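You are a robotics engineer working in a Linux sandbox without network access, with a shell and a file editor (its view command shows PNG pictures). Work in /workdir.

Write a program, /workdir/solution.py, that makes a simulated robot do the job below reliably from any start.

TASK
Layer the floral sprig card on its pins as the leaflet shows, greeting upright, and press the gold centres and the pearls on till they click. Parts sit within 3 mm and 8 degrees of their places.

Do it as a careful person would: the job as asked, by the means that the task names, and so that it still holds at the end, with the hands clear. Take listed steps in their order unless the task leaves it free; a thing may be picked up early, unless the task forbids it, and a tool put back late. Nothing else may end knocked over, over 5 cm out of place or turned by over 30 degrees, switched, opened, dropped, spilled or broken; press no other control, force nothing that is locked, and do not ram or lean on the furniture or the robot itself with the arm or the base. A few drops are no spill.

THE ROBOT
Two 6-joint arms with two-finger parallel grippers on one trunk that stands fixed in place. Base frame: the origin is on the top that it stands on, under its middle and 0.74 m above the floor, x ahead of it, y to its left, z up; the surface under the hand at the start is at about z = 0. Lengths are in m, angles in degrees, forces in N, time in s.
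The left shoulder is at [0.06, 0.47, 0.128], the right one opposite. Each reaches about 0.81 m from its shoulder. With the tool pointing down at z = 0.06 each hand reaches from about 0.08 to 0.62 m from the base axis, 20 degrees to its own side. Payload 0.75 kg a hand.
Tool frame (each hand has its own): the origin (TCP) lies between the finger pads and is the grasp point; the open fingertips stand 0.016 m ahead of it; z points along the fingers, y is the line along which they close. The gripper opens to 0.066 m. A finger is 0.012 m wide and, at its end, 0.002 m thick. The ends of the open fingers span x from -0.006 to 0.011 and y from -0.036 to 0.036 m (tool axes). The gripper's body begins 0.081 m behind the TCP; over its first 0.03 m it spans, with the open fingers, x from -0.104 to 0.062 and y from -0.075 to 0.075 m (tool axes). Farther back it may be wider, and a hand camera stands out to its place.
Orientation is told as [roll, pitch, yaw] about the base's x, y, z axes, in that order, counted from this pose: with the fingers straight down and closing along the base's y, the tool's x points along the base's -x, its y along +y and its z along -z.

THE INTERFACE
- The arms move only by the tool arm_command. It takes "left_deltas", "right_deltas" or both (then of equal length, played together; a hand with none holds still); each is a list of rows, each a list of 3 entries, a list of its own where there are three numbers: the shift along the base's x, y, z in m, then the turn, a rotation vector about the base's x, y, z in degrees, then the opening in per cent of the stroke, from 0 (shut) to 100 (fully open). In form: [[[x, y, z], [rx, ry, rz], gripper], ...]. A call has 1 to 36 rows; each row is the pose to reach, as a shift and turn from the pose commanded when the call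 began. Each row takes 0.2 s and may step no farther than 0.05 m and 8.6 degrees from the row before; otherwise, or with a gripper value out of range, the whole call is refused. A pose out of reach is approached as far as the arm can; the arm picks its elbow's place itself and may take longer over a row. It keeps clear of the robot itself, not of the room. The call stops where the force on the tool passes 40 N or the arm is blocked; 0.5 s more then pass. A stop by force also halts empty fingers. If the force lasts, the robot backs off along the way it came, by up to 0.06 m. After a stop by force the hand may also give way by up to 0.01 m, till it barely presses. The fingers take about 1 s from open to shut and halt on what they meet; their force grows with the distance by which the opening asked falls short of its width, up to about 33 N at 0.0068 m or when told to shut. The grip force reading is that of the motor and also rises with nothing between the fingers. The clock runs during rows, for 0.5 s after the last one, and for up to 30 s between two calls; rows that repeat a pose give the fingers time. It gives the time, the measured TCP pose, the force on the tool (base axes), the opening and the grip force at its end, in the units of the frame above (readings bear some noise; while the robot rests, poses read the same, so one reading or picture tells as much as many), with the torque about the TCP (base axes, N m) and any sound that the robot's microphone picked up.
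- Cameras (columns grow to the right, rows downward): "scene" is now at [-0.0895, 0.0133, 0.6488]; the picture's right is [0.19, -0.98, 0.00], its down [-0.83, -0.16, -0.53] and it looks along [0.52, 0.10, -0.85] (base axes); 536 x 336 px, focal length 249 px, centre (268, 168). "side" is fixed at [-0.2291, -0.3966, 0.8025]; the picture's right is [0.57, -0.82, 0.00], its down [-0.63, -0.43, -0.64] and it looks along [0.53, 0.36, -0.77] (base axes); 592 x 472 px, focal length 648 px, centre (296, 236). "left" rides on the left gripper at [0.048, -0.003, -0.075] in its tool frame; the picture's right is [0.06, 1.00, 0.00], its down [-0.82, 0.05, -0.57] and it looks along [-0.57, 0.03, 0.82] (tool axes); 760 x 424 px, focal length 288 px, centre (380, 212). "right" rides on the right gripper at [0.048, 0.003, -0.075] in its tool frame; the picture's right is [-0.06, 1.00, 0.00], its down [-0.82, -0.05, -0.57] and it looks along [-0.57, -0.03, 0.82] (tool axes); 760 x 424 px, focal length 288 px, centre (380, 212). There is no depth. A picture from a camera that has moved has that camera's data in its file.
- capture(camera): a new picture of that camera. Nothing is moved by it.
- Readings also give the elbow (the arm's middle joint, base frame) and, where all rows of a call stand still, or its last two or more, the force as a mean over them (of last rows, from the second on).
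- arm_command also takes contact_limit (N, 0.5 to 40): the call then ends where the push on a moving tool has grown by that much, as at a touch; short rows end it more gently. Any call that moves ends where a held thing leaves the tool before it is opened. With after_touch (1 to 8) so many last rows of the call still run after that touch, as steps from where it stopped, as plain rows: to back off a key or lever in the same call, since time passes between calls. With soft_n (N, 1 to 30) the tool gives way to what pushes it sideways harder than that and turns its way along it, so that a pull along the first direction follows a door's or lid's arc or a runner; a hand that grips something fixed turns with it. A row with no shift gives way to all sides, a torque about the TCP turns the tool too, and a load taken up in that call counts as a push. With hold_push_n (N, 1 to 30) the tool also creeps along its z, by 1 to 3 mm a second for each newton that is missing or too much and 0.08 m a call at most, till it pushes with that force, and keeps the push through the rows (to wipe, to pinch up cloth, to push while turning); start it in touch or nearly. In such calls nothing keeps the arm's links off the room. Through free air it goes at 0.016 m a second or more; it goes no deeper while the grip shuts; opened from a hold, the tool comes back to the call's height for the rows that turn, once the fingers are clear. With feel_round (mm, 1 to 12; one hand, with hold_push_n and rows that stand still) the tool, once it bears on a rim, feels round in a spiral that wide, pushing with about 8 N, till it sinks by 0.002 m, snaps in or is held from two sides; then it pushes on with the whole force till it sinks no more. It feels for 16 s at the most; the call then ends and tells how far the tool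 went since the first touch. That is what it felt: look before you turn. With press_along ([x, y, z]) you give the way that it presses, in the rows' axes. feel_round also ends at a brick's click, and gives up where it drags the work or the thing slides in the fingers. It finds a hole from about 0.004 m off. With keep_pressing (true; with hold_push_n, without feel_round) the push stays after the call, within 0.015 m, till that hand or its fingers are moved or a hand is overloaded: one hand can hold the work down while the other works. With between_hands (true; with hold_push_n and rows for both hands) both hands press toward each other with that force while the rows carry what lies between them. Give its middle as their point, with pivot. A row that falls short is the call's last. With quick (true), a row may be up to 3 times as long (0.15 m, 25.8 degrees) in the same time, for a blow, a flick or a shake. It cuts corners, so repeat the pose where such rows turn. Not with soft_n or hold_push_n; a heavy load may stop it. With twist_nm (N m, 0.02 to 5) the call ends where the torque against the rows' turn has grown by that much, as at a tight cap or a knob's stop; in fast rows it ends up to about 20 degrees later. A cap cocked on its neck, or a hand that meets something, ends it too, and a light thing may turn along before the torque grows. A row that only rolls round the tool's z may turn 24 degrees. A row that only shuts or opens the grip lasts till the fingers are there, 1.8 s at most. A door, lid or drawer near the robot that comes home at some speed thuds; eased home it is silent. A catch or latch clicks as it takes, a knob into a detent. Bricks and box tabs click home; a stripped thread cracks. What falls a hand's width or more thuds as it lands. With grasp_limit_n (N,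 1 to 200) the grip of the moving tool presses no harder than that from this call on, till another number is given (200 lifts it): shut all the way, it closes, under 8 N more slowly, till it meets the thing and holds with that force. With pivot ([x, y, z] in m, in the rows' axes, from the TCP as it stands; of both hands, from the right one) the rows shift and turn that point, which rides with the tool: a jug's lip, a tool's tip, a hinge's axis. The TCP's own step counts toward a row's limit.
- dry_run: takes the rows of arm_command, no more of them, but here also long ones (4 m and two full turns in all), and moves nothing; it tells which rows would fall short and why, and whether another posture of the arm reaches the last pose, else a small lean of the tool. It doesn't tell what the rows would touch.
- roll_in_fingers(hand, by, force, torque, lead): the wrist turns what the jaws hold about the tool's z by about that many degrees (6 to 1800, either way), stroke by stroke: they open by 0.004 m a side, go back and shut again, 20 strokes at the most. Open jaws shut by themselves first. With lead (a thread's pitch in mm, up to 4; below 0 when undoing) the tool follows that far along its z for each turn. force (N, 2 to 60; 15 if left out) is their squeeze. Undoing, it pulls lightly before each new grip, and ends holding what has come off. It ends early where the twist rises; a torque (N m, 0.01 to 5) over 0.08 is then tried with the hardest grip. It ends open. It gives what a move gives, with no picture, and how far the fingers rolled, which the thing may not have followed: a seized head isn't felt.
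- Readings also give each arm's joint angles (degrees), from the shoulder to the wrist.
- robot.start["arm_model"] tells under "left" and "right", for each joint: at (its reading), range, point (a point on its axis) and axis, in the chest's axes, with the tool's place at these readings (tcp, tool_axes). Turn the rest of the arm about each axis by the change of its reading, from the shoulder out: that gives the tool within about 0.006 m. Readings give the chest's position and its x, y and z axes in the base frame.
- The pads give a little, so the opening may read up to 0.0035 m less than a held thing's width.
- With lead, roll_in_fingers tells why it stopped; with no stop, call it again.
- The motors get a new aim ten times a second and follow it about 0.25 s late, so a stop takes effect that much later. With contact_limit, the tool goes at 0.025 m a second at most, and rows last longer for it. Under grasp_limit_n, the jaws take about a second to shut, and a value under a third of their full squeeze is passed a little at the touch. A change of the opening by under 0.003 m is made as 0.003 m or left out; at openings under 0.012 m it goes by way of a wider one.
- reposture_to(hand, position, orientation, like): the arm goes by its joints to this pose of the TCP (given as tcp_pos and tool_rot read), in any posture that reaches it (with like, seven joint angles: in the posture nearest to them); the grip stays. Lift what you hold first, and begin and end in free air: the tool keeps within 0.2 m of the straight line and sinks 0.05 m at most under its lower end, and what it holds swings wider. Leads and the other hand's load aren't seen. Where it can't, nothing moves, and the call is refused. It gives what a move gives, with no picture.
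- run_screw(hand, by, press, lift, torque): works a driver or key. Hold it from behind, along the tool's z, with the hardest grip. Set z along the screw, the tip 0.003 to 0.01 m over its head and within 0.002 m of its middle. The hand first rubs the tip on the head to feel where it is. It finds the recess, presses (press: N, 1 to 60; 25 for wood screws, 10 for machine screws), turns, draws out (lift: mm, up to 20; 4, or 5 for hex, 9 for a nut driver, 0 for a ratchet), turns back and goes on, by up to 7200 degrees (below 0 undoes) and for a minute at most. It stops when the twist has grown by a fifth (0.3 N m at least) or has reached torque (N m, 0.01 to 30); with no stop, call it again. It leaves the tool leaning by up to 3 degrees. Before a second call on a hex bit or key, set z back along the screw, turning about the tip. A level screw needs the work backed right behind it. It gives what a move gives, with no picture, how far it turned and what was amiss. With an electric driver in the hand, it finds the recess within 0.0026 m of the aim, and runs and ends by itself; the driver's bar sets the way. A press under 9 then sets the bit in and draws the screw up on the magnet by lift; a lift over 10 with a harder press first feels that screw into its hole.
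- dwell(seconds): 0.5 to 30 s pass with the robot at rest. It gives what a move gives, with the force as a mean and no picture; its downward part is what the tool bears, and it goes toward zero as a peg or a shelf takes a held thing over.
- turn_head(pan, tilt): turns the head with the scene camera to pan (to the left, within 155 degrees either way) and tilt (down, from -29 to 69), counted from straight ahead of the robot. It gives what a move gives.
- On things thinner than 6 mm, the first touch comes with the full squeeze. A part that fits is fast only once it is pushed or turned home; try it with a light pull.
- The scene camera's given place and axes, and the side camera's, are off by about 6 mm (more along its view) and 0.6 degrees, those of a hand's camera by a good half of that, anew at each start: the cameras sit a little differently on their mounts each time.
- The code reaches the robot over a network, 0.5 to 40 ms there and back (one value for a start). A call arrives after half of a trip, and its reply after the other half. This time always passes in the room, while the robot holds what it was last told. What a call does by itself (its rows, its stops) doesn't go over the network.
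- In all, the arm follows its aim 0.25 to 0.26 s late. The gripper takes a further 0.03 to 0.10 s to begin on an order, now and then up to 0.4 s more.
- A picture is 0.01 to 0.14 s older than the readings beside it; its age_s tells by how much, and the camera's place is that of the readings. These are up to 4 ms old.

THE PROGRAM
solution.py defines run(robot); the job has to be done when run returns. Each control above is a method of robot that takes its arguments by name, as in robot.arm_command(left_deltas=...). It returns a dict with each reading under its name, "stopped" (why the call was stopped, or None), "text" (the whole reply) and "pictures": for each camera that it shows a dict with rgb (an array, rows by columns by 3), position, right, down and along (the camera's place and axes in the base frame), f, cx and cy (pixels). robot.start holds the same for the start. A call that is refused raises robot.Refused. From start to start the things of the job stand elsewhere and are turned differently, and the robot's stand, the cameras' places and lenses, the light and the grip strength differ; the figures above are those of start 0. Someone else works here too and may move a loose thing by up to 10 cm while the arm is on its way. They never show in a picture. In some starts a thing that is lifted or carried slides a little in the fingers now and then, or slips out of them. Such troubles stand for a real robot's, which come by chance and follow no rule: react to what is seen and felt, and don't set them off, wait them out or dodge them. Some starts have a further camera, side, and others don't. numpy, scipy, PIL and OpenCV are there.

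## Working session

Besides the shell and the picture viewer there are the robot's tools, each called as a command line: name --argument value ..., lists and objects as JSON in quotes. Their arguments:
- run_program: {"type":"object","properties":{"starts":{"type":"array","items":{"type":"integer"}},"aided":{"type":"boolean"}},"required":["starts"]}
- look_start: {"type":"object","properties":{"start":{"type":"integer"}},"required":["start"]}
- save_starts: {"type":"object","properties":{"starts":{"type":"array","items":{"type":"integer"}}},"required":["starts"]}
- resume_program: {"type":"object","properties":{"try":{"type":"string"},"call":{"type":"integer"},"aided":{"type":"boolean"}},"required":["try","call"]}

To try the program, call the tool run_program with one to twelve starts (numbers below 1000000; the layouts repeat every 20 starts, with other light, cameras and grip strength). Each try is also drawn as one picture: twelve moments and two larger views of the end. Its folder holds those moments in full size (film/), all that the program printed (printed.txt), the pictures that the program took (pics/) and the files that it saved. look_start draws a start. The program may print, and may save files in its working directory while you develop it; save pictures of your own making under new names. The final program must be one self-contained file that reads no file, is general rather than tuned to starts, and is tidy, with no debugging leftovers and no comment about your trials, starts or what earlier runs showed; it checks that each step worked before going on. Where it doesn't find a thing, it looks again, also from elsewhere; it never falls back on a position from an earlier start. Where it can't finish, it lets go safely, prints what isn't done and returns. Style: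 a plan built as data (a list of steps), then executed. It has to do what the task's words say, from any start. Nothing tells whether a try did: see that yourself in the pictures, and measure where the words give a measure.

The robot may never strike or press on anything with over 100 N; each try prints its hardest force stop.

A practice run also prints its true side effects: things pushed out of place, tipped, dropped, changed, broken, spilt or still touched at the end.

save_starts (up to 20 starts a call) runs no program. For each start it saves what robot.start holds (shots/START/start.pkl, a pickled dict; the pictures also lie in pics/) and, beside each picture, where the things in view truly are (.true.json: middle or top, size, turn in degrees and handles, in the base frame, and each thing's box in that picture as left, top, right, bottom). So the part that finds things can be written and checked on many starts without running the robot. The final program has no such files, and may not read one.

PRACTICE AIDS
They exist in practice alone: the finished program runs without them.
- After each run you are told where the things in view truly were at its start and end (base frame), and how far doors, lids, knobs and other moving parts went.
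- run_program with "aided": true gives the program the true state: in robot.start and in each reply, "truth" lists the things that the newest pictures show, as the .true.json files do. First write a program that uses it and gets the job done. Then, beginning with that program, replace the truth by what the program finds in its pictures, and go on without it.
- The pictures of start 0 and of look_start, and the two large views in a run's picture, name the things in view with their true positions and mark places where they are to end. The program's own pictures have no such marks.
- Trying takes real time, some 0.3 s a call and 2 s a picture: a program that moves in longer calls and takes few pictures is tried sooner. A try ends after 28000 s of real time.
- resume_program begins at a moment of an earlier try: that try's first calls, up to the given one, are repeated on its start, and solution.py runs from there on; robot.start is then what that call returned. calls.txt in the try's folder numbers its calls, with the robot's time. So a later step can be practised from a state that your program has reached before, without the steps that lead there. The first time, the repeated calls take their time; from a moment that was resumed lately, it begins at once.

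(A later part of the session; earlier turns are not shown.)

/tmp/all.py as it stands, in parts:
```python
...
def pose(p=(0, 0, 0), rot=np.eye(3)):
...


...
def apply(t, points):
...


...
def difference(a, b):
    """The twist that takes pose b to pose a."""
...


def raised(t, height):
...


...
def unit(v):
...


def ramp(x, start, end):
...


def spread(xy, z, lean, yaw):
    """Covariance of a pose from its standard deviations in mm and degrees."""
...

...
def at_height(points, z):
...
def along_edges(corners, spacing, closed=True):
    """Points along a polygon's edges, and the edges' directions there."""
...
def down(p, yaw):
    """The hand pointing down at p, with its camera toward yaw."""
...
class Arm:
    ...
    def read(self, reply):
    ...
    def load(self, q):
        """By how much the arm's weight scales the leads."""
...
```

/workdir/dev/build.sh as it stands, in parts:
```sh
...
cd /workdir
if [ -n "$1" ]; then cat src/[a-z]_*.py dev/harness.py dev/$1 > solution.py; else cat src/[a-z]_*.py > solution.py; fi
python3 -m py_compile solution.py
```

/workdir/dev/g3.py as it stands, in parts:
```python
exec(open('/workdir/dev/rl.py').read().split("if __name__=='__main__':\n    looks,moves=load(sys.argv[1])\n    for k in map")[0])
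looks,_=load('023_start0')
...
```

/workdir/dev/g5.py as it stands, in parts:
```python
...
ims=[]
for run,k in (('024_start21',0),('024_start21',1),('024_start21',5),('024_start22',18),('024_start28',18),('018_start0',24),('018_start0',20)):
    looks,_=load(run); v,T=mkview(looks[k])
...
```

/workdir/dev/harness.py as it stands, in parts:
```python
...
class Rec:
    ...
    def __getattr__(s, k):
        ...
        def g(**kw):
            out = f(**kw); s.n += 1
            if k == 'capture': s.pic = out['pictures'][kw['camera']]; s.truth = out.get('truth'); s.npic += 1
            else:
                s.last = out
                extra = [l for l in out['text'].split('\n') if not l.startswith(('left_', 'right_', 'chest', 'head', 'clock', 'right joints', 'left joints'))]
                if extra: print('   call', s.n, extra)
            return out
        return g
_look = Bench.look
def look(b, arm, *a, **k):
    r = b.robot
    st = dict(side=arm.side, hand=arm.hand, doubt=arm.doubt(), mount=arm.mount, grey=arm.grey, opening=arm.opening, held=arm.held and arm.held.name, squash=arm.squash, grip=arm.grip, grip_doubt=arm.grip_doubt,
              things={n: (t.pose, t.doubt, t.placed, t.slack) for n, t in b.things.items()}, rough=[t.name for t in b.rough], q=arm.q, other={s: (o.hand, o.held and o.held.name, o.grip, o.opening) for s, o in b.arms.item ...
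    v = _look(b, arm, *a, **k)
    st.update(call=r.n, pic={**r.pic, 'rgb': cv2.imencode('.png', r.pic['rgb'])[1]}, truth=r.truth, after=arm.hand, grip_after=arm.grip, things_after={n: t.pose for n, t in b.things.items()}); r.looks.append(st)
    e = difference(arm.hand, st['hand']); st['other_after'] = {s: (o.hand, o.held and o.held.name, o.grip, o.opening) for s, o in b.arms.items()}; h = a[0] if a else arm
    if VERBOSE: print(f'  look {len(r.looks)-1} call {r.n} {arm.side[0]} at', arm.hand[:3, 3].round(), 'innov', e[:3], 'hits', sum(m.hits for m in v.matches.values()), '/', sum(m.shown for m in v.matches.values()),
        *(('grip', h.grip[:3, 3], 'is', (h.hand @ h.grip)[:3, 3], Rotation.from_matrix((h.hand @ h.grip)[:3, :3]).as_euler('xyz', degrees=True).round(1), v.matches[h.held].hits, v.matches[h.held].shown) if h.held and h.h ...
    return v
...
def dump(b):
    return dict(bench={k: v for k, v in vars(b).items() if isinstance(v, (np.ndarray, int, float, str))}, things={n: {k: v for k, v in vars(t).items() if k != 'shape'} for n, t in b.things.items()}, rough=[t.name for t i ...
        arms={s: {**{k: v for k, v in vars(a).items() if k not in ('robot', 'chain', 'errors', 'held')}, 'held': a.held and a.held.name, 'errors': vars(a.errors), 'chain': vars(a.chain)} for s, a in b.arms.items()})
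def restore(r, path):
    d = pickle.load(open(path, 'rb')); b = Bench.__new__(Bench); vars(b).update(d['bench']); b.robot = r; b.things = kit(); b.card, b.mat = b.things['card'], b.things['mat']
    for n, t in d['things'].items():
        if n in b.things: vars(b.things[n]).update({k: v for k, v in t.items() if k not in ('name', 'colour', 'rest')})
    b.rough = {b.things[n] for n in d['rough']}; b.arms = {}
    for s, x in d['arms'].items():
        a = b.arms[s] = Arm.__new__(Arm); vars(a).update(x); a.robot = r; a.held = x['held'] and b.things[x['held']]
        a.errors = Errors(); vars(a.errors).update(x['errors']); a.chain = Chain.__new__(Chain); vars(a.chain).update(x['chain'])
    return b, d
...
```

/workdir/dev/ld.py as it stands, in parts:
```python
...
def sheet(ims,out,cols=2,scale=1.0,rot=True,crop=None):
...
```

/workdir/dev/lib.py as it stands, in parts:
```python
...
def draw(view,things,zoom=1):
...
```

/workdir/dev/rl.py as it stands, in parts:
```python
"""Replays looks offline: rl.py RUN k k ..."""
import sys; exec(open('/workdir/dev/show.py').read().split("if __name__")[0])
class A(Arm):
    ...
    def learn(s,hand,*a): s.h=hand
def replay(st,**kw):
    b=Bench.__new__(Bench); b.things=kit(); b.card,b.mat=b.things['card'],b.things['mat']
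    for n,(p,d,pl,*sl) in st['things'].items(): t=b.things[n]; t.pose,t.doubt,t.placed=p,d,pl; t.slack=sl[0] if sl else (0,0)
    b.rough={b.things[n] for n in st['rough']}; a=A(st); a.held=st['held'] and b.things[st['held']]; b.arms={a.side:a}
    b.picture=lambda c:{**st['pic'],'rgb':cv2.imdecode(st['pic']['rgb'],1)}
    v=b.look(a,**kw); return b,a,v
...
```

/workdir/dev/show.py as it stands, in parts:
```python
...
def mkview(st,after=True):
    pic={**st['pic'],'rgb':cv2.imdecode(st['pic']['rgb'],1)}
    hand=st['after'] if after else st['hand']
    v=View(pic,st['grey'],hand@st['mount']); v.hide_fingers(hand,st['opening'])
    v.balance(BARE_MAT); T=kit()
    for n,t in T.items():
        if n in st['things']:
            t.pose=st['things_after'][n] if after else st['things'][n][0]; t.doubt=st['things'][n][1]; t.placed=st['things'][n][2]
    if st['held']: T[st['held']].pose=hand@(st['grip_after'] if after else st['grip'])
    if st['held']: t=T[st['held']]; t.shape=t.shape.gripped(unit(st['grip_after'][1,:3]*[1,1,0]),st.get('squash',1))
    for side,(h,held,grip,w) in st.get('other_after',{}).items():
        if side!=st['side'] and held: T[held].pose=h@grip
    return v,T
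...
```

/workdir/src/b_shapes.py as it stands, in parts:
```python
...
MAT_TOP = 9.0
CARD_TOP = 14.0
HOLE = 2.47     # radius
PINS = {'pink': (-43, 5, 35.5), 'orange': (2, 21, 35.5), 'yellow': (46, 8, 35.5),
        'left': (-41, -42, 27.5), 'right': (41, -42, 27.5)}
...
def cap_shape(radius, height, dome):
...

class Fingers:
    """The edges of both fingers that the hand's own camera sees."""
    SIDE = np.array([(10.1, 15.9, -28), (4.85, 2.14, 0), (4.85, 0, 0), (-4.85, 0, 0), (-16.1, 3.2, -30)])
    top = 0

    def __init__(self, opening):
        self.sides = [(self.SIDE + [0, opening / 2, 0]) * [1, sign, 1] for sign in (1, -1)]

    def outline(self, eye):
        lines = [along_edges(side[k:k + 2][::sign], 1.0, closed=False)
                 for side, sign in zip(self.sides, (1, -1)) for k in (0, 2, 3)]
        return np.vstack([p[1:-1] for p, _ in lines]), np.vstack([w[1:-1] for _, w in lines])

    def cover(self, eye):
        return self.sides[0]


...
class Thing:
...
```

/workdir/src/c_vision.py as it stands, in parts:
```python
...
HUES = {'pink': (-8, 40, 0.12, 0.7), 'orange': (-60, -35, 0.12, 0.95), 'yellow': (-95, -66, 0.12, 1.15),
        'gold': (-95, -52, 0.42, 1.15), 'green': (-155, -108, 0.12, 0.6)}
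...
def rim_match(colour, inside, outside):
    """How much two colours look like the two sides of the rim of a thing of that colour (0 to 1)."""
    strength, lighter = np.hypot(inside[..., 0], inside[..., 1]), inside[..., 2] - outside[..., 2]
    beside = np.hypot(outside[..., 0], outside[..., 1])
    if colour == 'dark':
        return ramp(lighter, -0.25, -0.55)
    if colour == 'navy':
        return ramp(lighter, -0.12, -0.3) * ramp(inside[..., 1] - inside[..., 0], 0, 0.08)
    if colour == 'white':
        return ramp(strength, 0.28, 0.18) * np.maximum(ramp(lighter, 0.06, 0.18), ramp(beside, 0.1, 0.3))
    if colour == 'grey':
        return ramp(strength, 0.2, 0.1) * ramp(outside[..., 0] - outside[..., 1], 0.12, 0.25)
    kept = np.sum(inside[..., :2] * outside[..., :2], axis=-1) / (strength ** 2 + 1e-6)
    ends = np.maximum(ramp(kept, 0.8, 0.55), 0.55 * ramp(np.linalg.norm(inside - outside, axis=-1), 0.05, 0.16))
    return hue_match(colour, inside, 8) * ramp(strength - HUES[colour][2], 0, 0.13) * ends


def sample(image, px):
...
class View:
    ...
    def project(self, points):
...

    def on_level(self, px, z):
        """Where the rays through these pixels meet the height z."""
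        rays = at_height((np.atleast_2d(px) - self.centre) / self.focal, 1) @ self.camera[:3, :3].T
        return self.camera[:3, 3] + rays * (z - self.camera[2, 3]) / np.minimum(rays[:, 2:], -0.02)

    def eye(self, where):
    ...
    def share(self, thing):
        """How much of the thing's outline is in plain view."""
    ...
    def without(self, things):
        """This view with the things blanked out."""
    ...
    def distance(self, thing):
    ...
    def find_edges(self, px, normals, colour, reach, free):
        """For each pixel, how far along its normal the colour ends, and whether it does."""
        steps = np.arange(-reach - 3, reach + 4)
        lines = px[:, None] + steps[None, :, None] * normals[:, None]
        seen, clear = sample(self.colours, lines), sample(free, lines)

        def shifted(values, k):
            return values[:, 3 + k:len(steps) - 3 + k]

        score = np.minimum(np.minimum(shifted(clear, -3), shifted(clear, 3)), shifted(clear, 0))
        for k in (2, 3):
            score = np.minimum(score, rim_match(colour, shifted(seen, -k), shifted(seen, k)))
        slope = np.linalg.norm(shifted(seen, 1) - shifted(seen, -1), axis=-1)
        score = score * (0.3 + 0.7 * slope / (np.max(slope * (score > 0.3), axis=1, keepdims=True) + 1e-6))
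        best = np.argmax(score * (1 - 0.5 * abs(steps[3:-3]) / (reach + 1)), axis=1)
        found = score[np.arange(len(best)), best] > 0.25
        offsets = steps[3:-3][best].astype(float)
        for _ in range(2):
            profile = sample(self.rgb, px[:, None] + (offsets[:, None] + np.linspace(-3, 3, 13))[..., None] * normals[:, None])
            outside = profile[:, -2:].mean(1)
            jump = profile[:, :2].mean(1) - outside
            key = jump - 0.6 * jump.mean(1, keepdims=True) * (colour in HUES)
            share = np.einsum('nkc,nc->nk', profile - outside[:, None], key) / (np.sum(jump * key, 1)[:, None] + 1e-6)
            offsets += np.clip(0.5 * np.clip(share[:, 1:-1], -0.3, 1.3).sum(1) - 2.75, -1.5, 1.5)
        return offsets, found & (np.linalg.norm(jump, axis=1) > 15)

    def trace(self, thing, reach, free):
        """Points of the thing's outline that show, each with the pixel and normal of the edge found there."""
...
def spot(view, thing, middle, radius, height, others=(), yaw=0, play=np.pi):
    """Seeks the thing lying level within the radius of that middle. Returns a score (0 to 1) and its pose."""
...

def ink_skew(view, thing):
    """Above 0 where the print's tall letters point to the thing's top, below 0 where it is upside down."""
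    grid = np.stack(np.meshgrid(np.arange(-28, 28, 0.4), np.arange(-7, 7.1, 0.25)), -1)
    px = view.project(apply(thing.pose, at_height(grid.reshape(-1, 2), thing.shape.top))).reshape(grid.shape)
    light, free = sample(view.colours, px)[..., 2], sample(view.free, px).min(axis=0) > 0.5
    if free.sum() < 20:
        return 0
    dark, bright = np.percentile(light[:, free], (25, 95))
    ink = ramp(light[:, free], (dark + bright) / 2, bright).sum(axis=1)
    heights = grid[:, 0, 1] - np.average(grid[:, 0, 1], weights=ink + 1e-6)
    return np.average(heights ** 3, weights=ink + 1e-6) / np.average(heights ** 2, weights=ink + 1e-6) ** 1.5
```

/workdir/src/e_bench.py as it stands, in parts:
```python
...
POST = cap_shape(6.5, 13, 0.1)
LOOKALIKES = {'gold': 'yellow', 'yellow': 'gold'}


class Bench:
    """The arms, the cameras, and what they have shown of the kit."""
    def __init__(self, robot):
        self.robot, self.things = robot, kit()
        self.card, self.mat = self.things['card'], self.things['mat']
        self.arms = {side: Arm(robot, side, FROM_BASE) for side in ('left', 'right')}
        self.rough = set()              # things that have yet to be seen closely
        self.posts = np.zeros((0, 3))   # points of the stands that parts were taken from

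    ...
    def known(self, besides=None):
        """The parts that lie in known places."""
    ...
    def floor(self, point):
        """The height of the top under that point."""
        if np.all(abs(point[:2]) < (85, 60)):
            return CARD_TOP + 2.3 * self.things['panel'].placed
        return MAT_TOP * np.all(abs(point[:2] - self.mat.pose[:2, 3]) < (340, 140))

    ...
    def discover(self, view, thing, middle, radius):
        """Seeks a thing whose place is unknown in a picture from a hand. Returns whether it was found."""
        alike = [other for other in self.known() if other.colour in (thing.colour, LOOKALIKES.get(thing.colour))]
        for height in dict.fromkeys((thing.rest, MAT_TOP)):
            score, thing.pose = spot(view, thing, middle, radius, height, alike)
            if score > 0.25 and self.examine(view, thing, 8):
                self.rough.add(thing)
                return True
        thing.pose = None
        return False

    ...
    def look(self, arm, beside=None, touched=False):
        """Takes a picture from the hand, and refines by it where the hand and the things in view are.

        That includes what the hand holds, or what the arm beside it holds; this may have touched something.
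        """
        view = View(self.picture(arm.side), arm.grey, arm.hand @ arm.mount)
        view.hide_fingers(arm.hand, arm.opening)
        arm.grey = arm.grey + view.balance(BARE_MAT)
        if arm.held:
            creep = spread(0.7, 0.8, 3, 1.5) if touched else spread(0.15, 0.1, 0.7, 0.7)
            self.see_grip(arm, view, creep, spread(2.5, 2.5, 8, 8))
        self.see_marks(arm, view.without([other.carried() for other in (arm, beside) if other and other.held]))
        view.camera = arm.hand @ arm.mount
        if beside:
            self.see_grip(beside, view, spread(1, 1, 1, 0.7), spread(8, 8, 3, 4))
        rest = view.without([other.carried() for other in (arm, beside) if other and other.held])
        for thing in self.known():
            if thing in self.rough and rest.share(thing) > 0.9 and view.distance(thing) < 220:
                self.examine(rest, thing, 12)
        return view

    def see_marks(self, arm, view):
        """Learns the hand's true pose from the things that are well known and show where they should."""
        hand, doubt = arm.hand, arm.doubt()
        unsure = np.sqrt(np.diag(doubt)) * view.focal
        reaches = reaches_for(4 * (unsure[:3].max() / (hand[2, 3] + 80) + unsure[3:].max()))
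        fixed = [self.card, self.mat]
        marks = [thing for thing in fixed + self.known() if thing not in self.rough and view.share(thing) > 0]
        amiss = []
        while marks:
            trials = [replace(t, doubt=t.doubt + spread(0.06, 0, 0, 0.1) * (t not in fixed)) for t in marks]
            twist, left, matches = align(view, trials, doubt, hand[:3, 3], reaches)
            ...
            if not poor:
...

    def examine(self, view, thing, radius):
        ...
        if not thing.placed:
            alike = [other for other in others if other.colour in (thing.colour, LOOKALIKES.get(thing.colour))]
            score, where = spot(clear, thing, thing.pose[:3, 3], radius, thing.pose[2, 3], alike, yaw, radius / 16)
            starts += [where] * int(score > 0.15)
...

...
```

View /workdir/v/s1.png

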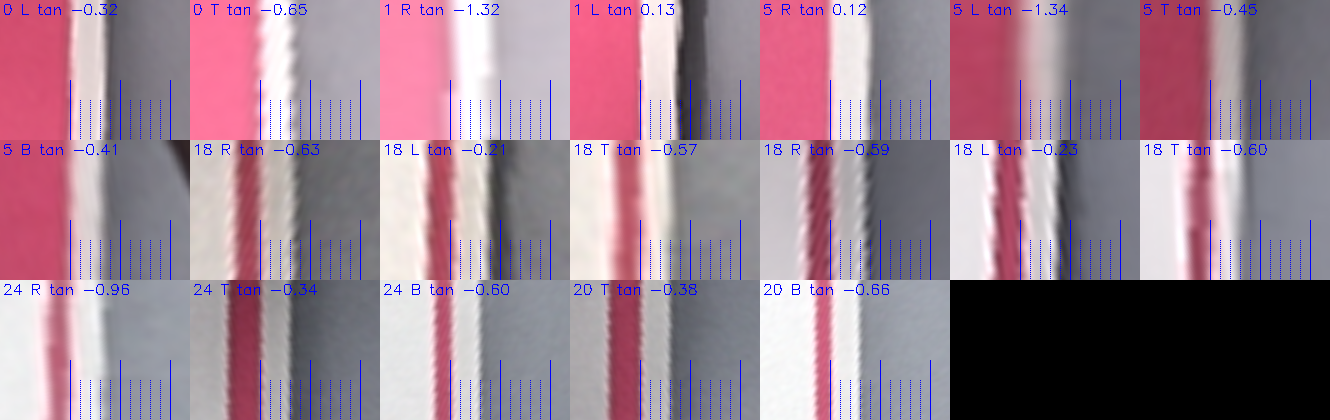

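View /workdir/v/s.png

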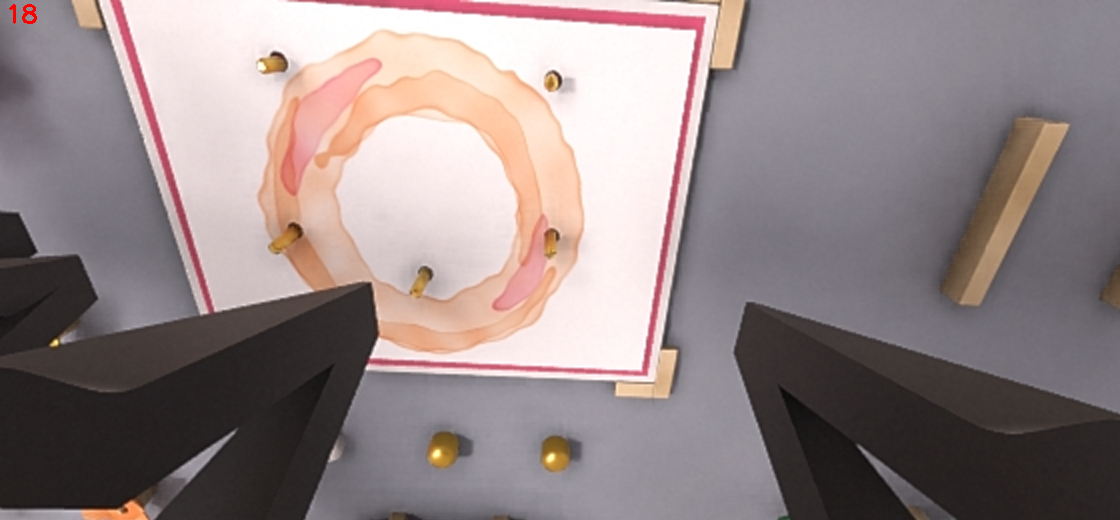

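```bash
cd /workdir; cat > /tmp/ed.py <<'E'
def sub(f,a,b):
    f='/workdir/'+f; s=open(f).read(); assert s.count(a)==1,(f,a,s.count(a)); open(f,'w').write(s.replace(a,b))
def between(f,a,b,new):
    f='/workdir/'+f; s=open(f).read(); assert s.count(a)==1,(f,a,s.count(a)); i=s.index(a); j=s.index(b,i) if b else len(s); open(f,'w').write(s[:i]+new+s[j:])
E
python3 - <<'E'
exec(open('/tmp/ed.py').read())
sub('src/b_shapes.py','''CARD_TOP = 14.0
''','''CARD_TOP = 14.0
PANEL_TOP = 16.3
''')
sub('src/b_shapes.py','''class Fingers:''','''class Ink:
    """The edges of a print, each with the ink on its left."""
    top = 0

    def __init__(self, points, ways):
        self.points, self.ways = points, ways

    def outline(self, eye):
        return self.points, self.ways

    def cover(self, eye):
        return self.points


class Fingers:''')
sub('src/c_vision.py','''    if colour == 'dark':''','''    if colour == 'ink':
        return ramp((inside - outside) @ [1, -1, 0], 0.05, 0.12) * ramp(beside, 0.25, 0.15)
    if colour == 'dark':''')
sub('src/c_vision.py','''(colour in HUES)
''','''(colour in (*HUES, 'ink'))
''')
sub('src/c_vision.py','''    def on_level(self, px, z):''','''    def plan(self, where, xs, ys):
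        """The colours on a grid in the level plane of that pose, and where they are in plain view."""
        grid = np.stack(np.meshgrid(xs, ys), -1)
        px = self.project(apply(where, at_height(grid.reshape(-1, 2), 0))).reshape(grid.shape)
        return sample(self.colours, px), sample(self.free, px)

    def on_level(self, px, z):''')
between('src/c_vision.py','def ink_skew',None,'''def ink_skew(view, thing):
    """Above 0 where the print's tall letters point to the thing's top, below 0 where it is upside down."""
    heights = np.arange(-7, 7.1, 0.25)
    seen, free = view.plan(raised(thing.pose, thing.shape.top), np.arange(-28, 28, 0.4), heights)
    light = seen[:, free.min(axis=0) > 0.5, 2]
    if light.shape[1] < 20:
        return 0
    dark, bright = np.percentile(light, (25, 95))
    ink = ramp(light, (dark + bright) / 2, bright).sum(axis=1) + 1e-6
    heights -= np.average(heights, weights=ink)
    return np.average(heights ** 3, weights=ink) / np.average(heights ** 2, weights=ink) ** 1.5


def printed_ring(view):
    """The ring that is printed on the laid panel, as a thing to take bearings from."""
    view = view.without(Thing('pin', 'gold', cap_shape(3.5, top, 1), 0, pose((x, y, 1))) for x, y, top in PINS.values())
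    level, corner = pose((0, 0, PANEL_TOP)), np.array([-70, -52])
    warmth = cv2.GaussianBlur(view.plan(level, *(np.arange(c, -c, 0.5) for c in corner))[0] @ [1, -1, 0], (0, 0), 1.2)
    rims = cv2.findContours(np.uint8(warmth > np.percentile(warmth, 35) + 0.11), cv2.RETR_LIST, cv2.CHAIN_APPROX_NONE)[0]
    edges = [along_edges(at_height(corner + rim[::-4, 0] / 2, 0), 2.2) for rim in rims if len(rim) > 100]
    if not edges:
        return None
    ring = Thing('ring', 'ink', Ink(*map(np.vstack, zip(*edges))), PANEL_TOP, level, spread(0.15, 0.1, 0.1, 0.15), placed=True)
    _, px, normals, _ = view.trace(ring, 3, view.free)
    points, onward = (view.on_level(p, PANEL_TOP) - level[:3, 3] for p in (px, px + normals @ [[0, -1], [1, 0]]))
    return replace(ring, shape=Ink(points, unit(onward - points))) if len(points) > 40 else None
''')
f='src/e_bench.py'
sub(f,'''LOOKALIKES = {'gold': 'yellow', 'yellow': 'gold'}
''','''

def alike(one, other):
    """Whether one thing's colours could be taken for the other's."""
    return one.colour == other.colour or {one.colour, other.colour} in ({'gold', 'yellow'}, {'white', 'navy'})
''')
sub(f,'''        self.rough = set()  ''','''        self.ring = None                # the print on the laid panel
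        self.rough = set()  ''')
sub(f,'''            return CARD_TOP + 2.3 * self.things['panel'].placed''','''            return PANEL_TOP if self.ring else CARD_TOP''')
sub(f,'''        alike = [other for other in self.known() if other.colour in (thing.colour, LOOKALIKES.get(thing.colour))]
        for height''','''        others = [other for other in self.known() if alike(thing, other)]
        for height''')
sub(f,'''radius, height, alike)''','''radius, height, others)''')
sub(f,'''            alike = [other for other in others if other.colour in (thing.colour, LOOKALIKES.get(thing.colour))]
            score, where = spot(clear, thing, thing.pose[:3, 3], radius, thing.pose[2, 3], alike, yaw, radius / 16)''','''            others = [other for other in others if alike(thing, other)]
            score, where = spot(clear, thing, thing.pose[:3, 3], radius, thing.pose[2, 3], others, yaw, radius / 16)''')
sub(f,'''        marks = [thing for thing in fixed + self.known() if thing not in self.rough and view.share(thing) > 0]
''','''        marks = [self.ring if self.ring and thing.name == 'panel' else thing for thing in fixed + self.known()]
        marks = [thing for thing in marks if thing not in self.rough and view.share(thing) > 0]
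''')
sub(f,'''rest.share(thing) > 0.9 and view.distance(thing) < 220:''','''rest.share(thing) > 0.9 and view.distance(thing) < min(220, 1.5 * view.eye(thing.pose)[2]):''')
sub('dev/rl.py','def replay(st,**kw):','def replay(st,ring=None,**kw):')
sub('dev/rl.py',"    b.picture=","    b.ring=ring or st.get('ring') and Thing('ring','ink',Ink(*st['ring'][0]),PANEL_TOP,*st['ring'][1:],placed=True)\n    b.picture=")
sub('dev/harness.py',"    v = _look(b, arm, *a, **k)","    st['ring'] = ringdump(b)\n    v = _look(b, arm, *a, **k)")
sub('dev/harness.py',"_look = Bench.look","def ringdump(b): return b.ring and ((b.ring.shape.points, b.ring.shape.ways), b.ring.pose, b.ring.doubt)\n_look = Bench.look")
sub('dev/harness.py',"    return dict(bench=","    return dict(ring=ringdump(b), bench=")
sub('dev/harness.py',"    b.rough = {b.things[n]","    b.ring = d.get('ring') and Thing('ring', 'ink', Ink(*d['ring'][0]), PANEL_TOP, *d['ring'][1:], placed=True)\n    b.rough = {b.things[n]")
sub('dev/harness.py',"'head', 'clock',","'head', 'clock', 'stops so far',")
sub('dev/show.py',"    for side,(h,held","    if st.get('ring'): T['ring']=Thing('ring','ink',Ink(*st['ring'][0]),PANEL_TOP,*st['ring'][1:])\n    for side,(h,held")
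E
cat > dev/rl0.py <<'E'
exec(open('/workdir/dev/rl.py').read().split("if __name__=='__main__':\n    looks,moves=load(sys.argv[1])\n    for k in map")[0])
E
cat > dev/g6.py <<'E'
exec(open('/workdir/dev/rl0.py').read())
ims=[]
for run in ('024_start21','024_start22','024_start25','024_start28'):
    looks,_=load(run); b,a,v=replay(looks[18]); ring=printed_ring(v); print(run,len(ring.shape.points))
    ims.append(draw(v,[ring],1.5)[:330,250:900])
    for k in (22,):
        b,a,v=replay(looks[k],ring=replace(ring)); print(k,'innov',difference(a.hand,looks[k]['hand'])[:3],'was',difference(looks[k]['after'],looks[k]['hand'])[:3],{t.name:(m.hits,int(m.shown)) for t,m in v.matches.items()})
        ims.append(draw(v,[b.ring,b.card],1.5)[:330,250:900])
sheet(ims[:4],'s',2,rot=False)
E
python3 dev/g6.py
```

```text
024_start21 216
22 innov [ 0.04  0.32 -0.4 ] was [-2.77  0.5  -0.88] {'stem': (188, 196), 'card': (43, 48), 'mat': (11, 16), 'ring': (112, 122), 'centre 2': (73, 76)}
024_start22 217
22 innov [ 0.3  -0.37 -0.52] was [-2.57 -0.08 -1.15] {'stem': (183, 193), 'card': (43, 47), 'mat': (13, 17), 'ring': (117, 125), 'centre 1': (71, 76)}
024_start25 228
22 innov [ 0.75 -0.6  -1.6 ] was [-2.39 -0.64 -2.12] {'stem': (188, 210), 'card': (42, 52), 'mat': (13, 19), 'ring': (114, 147), 'centre 1': (62, 76)}
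024_start28 219
22 innov [0.04 0.19 0.25] was [-1.91  0.14 -0.6 ] {'stem': (185, 196), 'card': (43, 53), 'mat': (13, 19), 'ring': (112, 139)}
```

View /workdir/v/s.png

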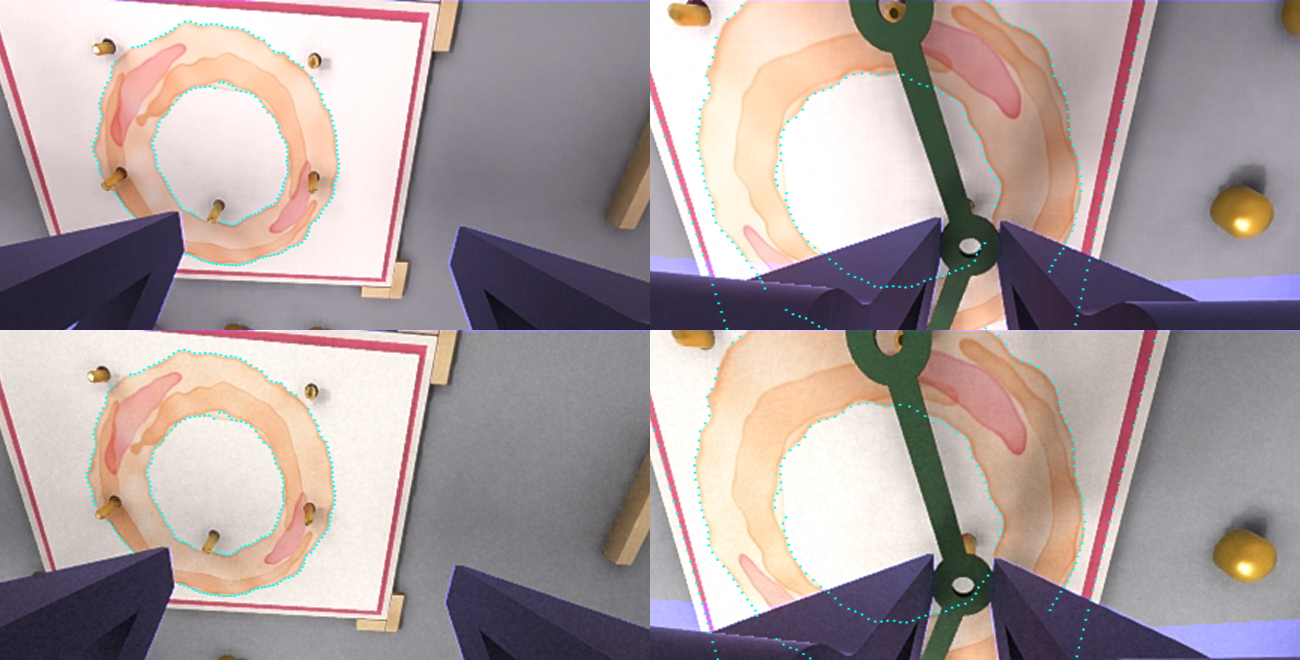

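```bash
cd /workdir && ls && ls src dev && wc -l src/* && cat src/a_head.py src/b_shapes.py
```

```text
__pycache__
dev
mont.py
pics
runs
shots
solution.py
src
start0
v
dev:
all.py
an1.py
an2.py
an3.py
an4.py
an5.py
an6.py
ba.pkl
ba.py
ba2.pkl
ba2.py
base0.py
build.sh
col.py
fake.py
fing.py
g1.py
g2.py
g3.py
g4.py
g5.py
g6.py
harness.py
id1.py
id2.py
idle.py
kin.py
lay.py
ld.py
lf.py
lib.py
m1.py
m2.py
m3.py
m4.py
mv.py
p1.py
p2.py
p3.py
p4.py
p5.py
pins.py
rect.py
rl.py
rl0.py
show.py
sq.py
t2.py
t3.py
t4.py
t5.py
t6.py
t_mask.py
t_off.py
t_pan.py
t_scene.py
vis0.py

src:
a_head.py
b_shapes.py
c_vision.py
d_arm.py
e_bench.py
f_panel.py
g_parts.py
h_plan.py
  100 src/a_head.py
  189 src/b_shapes.py
  298 src/c_vision.py
  336 src/d_arm.py
  232 src/e_bench.py
  102 src/f_panel.py
  219 src/g_parts.py
  114 src/h_plan.py
 1590 total
"""Layers the floral sprig card on its pins and presses the centres and pearls on.

Lengths are in mm and angles in radians. Poses are 4 x 4 matrices in the card's
frame: x to the card's right, y to its top, z up from the table. A hand's pose is
that of the point between its fingertips, with the tool's axes.
"""
from collections import defaultdict
from contextlib import suppress
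from copy import copy
from dataclasses import dataclass, replace
from itertools import product

import cv2
import numpy as np
from scipy.spatial.transform import Rotation

DEG = np.pi / 180


class Trouble(Exception):
    """A step did not work out."""


# ---------------------------------------------------------------- geometry

def pose(p=(0, 0, 0), rot=np.eye(3)):
    out = np.eye(4)
    out[:3, :3], out[:3, 3] = rot, p
    return out


def turn(x=0.0, y=0.0, z=0.0):
    return Rotation.from_rotvec([x, y, z]).as_matrix()


def inverse(t):
    return pose(-t[:3, :3].T @ t[:3, 3], t[:3, :3].T)


def apply(t, points):
    return np.asarray(points, float) @ t[:3, :3].T + t[:3, 3]


def nudged(t, twist):
    """The pose shifted by twist[:3] and turned about its origin by twist[3:]."""
    return pose(t[:3, 3] + twist[:3], turn(*twist[3:]) @ t[:3, :3])


def difference(a, b):
    """The twist that takes pose b to pose a."""
    return np.r_[a[:3, 3] - b[:3, 3], Rotation.from_matrix(a[:3, :3] @ b[:3, :3].T).as_rotvec()]


def raised(t, height):
    return pose(t[:3, 3] + [0, 0, height], t[:3, :3])


def heading(t):
    return np.arctan2(t[1, 0] - t[0, 1], t[0, 0] + t[1, 1])


def tilt(t):
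    return np.arccos(np.clip(t[2, 2], -1, 1))


def wrapped(angle, period=2 * np.pi):
    return (angle + period / 2) % period - period / 2


def unit(v):
    return v / (np.linalg.norm(v, axis=-1, keepdims=True) + 1e-12)


def ramp(x, start, end):
    return np.clip((x - start) / (end - start), 0, 1)


def spread(xy, z, lean, yaw):
    """Covariance of a pose from its standard deviations in mm and degrees."""
    return np.diag(np.square([xy, xy, z, lean * DEG, lean * DEG, yaw * DEG]))


def circle(radius, angles):
    return radius * np.c_[np.cos(angles), np.sin(angles)]


def at_height(points, z):
    return np.c_[points, np.broadcast_to(z, len(points))]


def along_edges(corners, spacing, closed=True):
    """Points along a polygon's edges, and the edges' directions there."""
    ends = np.roll(corners, -1, axis=0)
    points, ways = [], []
    for a, b in list(zip(corners, ends))[:None if closed else -1]:
        count = max(1, round(np.linalg.norm(b - a) / spacing))
        points.append(a + (np.arange(count)[:, None] + 0.5) / count * (b - a))
        ways.append(np.tile(unit(b - a), (count, 1)))
    return np.vstack(points), np.vstack(ways)


# ---------------------------------------------------------------- the kit's shapes

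MAT_TOP = 9.0
CARD_TOP = 14.0
PANEL_TOP = 16.3
HOLE = 2.47     # radius
PINS = {'pink': (-43, 5, 35.5), 'orange': (2, 21, 35.5), 'yellow': (46, 8, 35.5),
        'left': (-41, -42, 27.5), 'right': (41, -42, 27.5)}


class Flat:
    """A cut-out, given by its upper rim (anticlockwise), the height of its edge, and its holes."""

    def __init__(self, rim, edge, symmetry, holes=((0, 0),), thickness=3.7, spacing=1.5, printed=0):
        self.printed = printed      # radius within which print hides its own colour
        self.edge, self.period, self.top = edge, 2 * np.pi / symmetry, rim[:, 2].max()
        self.holes, self.thickness = at_height(np.reshape(holes, (-1, 2)), 0), thickness
        self.points, self.ways = along_edges(rim, spacing)
        self.bore = np.zeros((2, 0, 3))

    def gripped(self, axis, scale):
        """The shape squeezed along an axis, with its holes open to view."""
        shape, squeeze = copy(self), np.eye(3) + (scale - 1) * np.outer(axis, axis)
        shape.points, shape.ways = self.points @ squeeze, unit(self.ways @ squeeze)
        ring = at_height(circle(HOLE, -np.arange(24) * np.pi / 12), 0)
        shape.bore = np.array([(self.holes[:, None] + ring @ squeeze).reshape(-1, 3),
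                               np.tile(unit(np.cross(ring, [0, 0, 1]) @ squeeze), (len(self.holes), 1))])
        return shape

    def span(self, middle, yaw):
        """The middle and the width of what the fingers close on, set about that middle with that yaw."""
        across = (self.points - middle) @ turn(z=yaw)
        low, high = np.percentile(across[abs(across[:, 0]) < 6.5, 1], (0, 100))
        return middle + turn(z=yaw)[:, 1] * (low + high) / 2, high - low

    def cover(self, eye):
        facing = np.sum((eye - self.points) * np.cross(self.ways, [0, 0, 1]), axis=1) > 0
        return self.points - facing[:, None] * [0, 0, self.edge]

    def outline(self, eye):
        """Points of the outline as seen from the eye, and its direction there."""
        points, ways = self.bore
        slant = np.sum((eye - points) * np.cross(ways, [0, 0, 1]), axis=1) / eye[2]
        sight = self.thickness * np.linalg.norm((eye - points)[:, :2], axis=1) / eye[2]
        clear = 2 * HOLE * abs(slant) * self.thickness > sight ** 2
        points = points + (slant < 0)[:, None] * [0, 0, self.thickness]
        return np.vstack([self.cover(eye), points[clear]]), np.vstack([self.ways, ways[clear]])


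class Round:
    """A convex turned body, given by (radius, height) pairs."""
    period, printed, holes = 0.1, 0, np.zeros((1, 3))

    def __init__(self, profile):
        angles = np.arange(48) * np.pi / 24
        self.points = np.vstack([at_height(circle(r, angles), z) for r, z in profile])
        self.top = self.points[:, 2].max()

    def gripped(self, axis, scale):
        return self

    def span(self, middle, yaw):
        return middle, 2 * self.points[:, 0].max()

    def cover(self, eye):
        sight = unit(-eye)
        across = unit(np.cross(sight, [0.01, 1, 0]))
        rays = self.points - eye
        flat = rays @ np.c_[across, np.cross(across, sight)] / (rays @ sight)[:, None]
        return self.points[cv2.convexHull(np.float32(flat * 1e3), returnPoints=False)[:, 0]]

    def outline(self, eye):
        return along_edges(self.cover(eye), 0.8)


def rectangle(half_x, half_y, z, edge, spacing=3.5):
    corners = np.array([[-1, -1], [1, -1], [1, 1], [-1, 1]]) * [half_x, half_y]
    return Flat(at_height(corners, z), edge, 2, [p[:2] for p in PINS.values()], edge, spacing)


def stem_shape(half_width=2.68, ring=7.14):
    """The stem, about its middle hole."""
    spine = np.array([(-72.8, -23.9), (-59.8, -8), *(PINS[c][:2] for c in ('pink', 'orange', 'yellow')), (71.8, 15.8)])
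    spine -= PINS['orange'][:2]
    rim = []
    for line in (spine, spine[::-1]):
        ways = np.unwrap(np.arctan2(*np.diff(line, axis=0).T[::-1]))
        for joint, before, after in zip(line[1:-1], ways, ways[1:]):
            if abs(joint[0]) < 50:
                neck = np.arcsin(half_width / ring)
                rim.append(joint + circle(ring, np.linspace(before - np.pi + neck, after - neck, 13)))
            else:
                rim.append(joint + circle(half_width, [(before + after - np.pi) / 2]))
        rim.append(line[-1] + circle(half_width, ways[-1] + np.linspace(-np.pi / 2, np.pi / 2, 5)))
    return Flat(at_height(np.vstack(rim), 3.1), 3.0, 1, spine[2:5], 3.1)


def leaf_shape():
    quarter = np.array([(32.9, 0), (30.4, 2.95), (27.3, 5.53), (24.3, 7.45), (21.3, 8.84), (18.2, 9.55), (15.2, 9.45),
                        (12.1, 8.58), (9.1, 7.22), (7.1, 5.4), (4.96, 5), (3.5, 6.1), (1.8, 6.8), (0, 7.05)])
    half = np.vstack([quarter, quarter[-2:0:-1] * [-1, 1]])
    return Flat(at_height(np.vstack([half, -half]), 2.5), 2.5, 2, thickness=2.5)


def blossom_shape(radius, height, cup):
    angles = np.array([-33, -29, -24, -18, -12, -6, 0, 6, 12, 18, 24, 29, 33]) * DEG
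    radii = radius * np.interp(abs(angles) / DEG, [0, 6, 12, 18, 24, 29, 33], [1, .985, .97, .923, .873, .795, .713])
    petal = at_height(circle(radii[:, None], angles), height - cup * (radius - radii * np.cos(angles)))
    return Flat(np.vstack([petal @ turn(z=k * 72 * DEG).T for k in range(5)]), 0, 5)


def banner_shape(length=55.85, width=9.03, notch=4.7):
    half = np.array([(length, -width), (length - notch, 0), (length, width)])
    return Flat(at_height(np.vstack([half, -half]), 5.0), 5.0, 2, [(-41, 0), (41, 0)], 5.0, printed=29)


def cap_shape(radius, height, dome):
    arc = np.linspace(0, np.pi / 2, 8)
    return Round([(radius, 0), *np.c_[radius * np.cos(arc), height - dome * (1 - np.sin(arc))]])


class Ink:
    """The edges of a print, each with the ink on its left."""
    top = 0

    def __init__(self, points, ways):
        self.points, self.ways = points, ways

    def outline(self, eye):
        return self.points, self.ways

    def cover(self, eye):
        return self.points


class Fingers:
    """The edges of both fingers that the hand's own camera sees."""
    SIDE = np.array([(10.1, 15.9, -28), (4.85, 2.14, 0), (4.85, 0, 0), (-4.85, 0, 0), (-16.1, 3.2, -30)])
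    top = 0

    def __init__(self, opening):
        self.sides = [(self.SIDE + [0, opening / 2, 0]) * [1, sign, 1] for sign in (1, -1)]

    def outline(self, eye):
        lines = [along_edges(side[k:k + 2][::sign], 1.0, closed=False)
                 for side, sign in zip(self.sides, (1, -1)) for k in (0, 2, 3)]
        return np.vstack([p[1:-1] for p, _ in lines]), np.vstack([w[1:-1] for _, w in lines])

    def cover(self, eye):
        return self.sides[0]


@dataclass(eq=False)
class Thing:
    name: str
    colour: str
    shape: object
    rest: float                 # height of its underside where it is laid out
    pose: np.ndarray = None     # None while its place is unknown
    doubt: np.ndarray = None    # covariance of the pose
    last: tuple = (0, 135)      # where to begin to look for it
    slack: tuple = (0, 0)       # how far its height (mm) and its lean (degrees) may be off
    placed: bool = False

    @property
    def summit(self):
        return self.pose[2, 3] + self.shape.top


def kit():
    things = [
        Thing('card', 'pink', rectangle(85.35, 60.4, 0.3, 0), CARD_TOP),
        Thing('mat', 'grey', rectangle(339.4, 139.5, MAT_TOP, MAT_TOP, 6), 0),
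        Thing('panel', 'white', rectangle(82.29, 57.26, 2, 2), 23),
        Thing('banner', 'navy', banner_shape(), 23),
        Thing('large pink', 'pink', blossom_shape(23.3, 9.8, 0.25), 21),
        Thing('large orange', 'orange', blossom_shape(20.2, 9.8, 0.33), 21),
        Thing('large yellow', 'yellow', blossom_shape(17.74, 9.7, 0.40), 21),
        Thing('small pink', 'pink', blossom_shape(16.77, 8.9, 0.37), 21),
        Thing('small orange', 'orange', blossom_shape(14.55, 8.8, 0.54), 21),
        Thing('small yellow', 'yellow', blossom_shape(12.75, 8.8, 0.68), 21),
        *(Thing(f'leaves {k}', 'green', leaf_shape(), 21) for k in (1, 2, 3)),
        Thing('stem', 'green', stem_shape(), 21),
        *(Thing(f'centre {k}', 'gold', cap_shape(6.5, 14, 4.5), MAT_TOP) for k in (1, 2, 3)),
        *(Thing(f'pearl {k}', 'white', cap_shape(6, 12, 4.2), MAT_TOP) for k in (1, 2)),
    ]
    return {thing.name: thing for thing in things}
```

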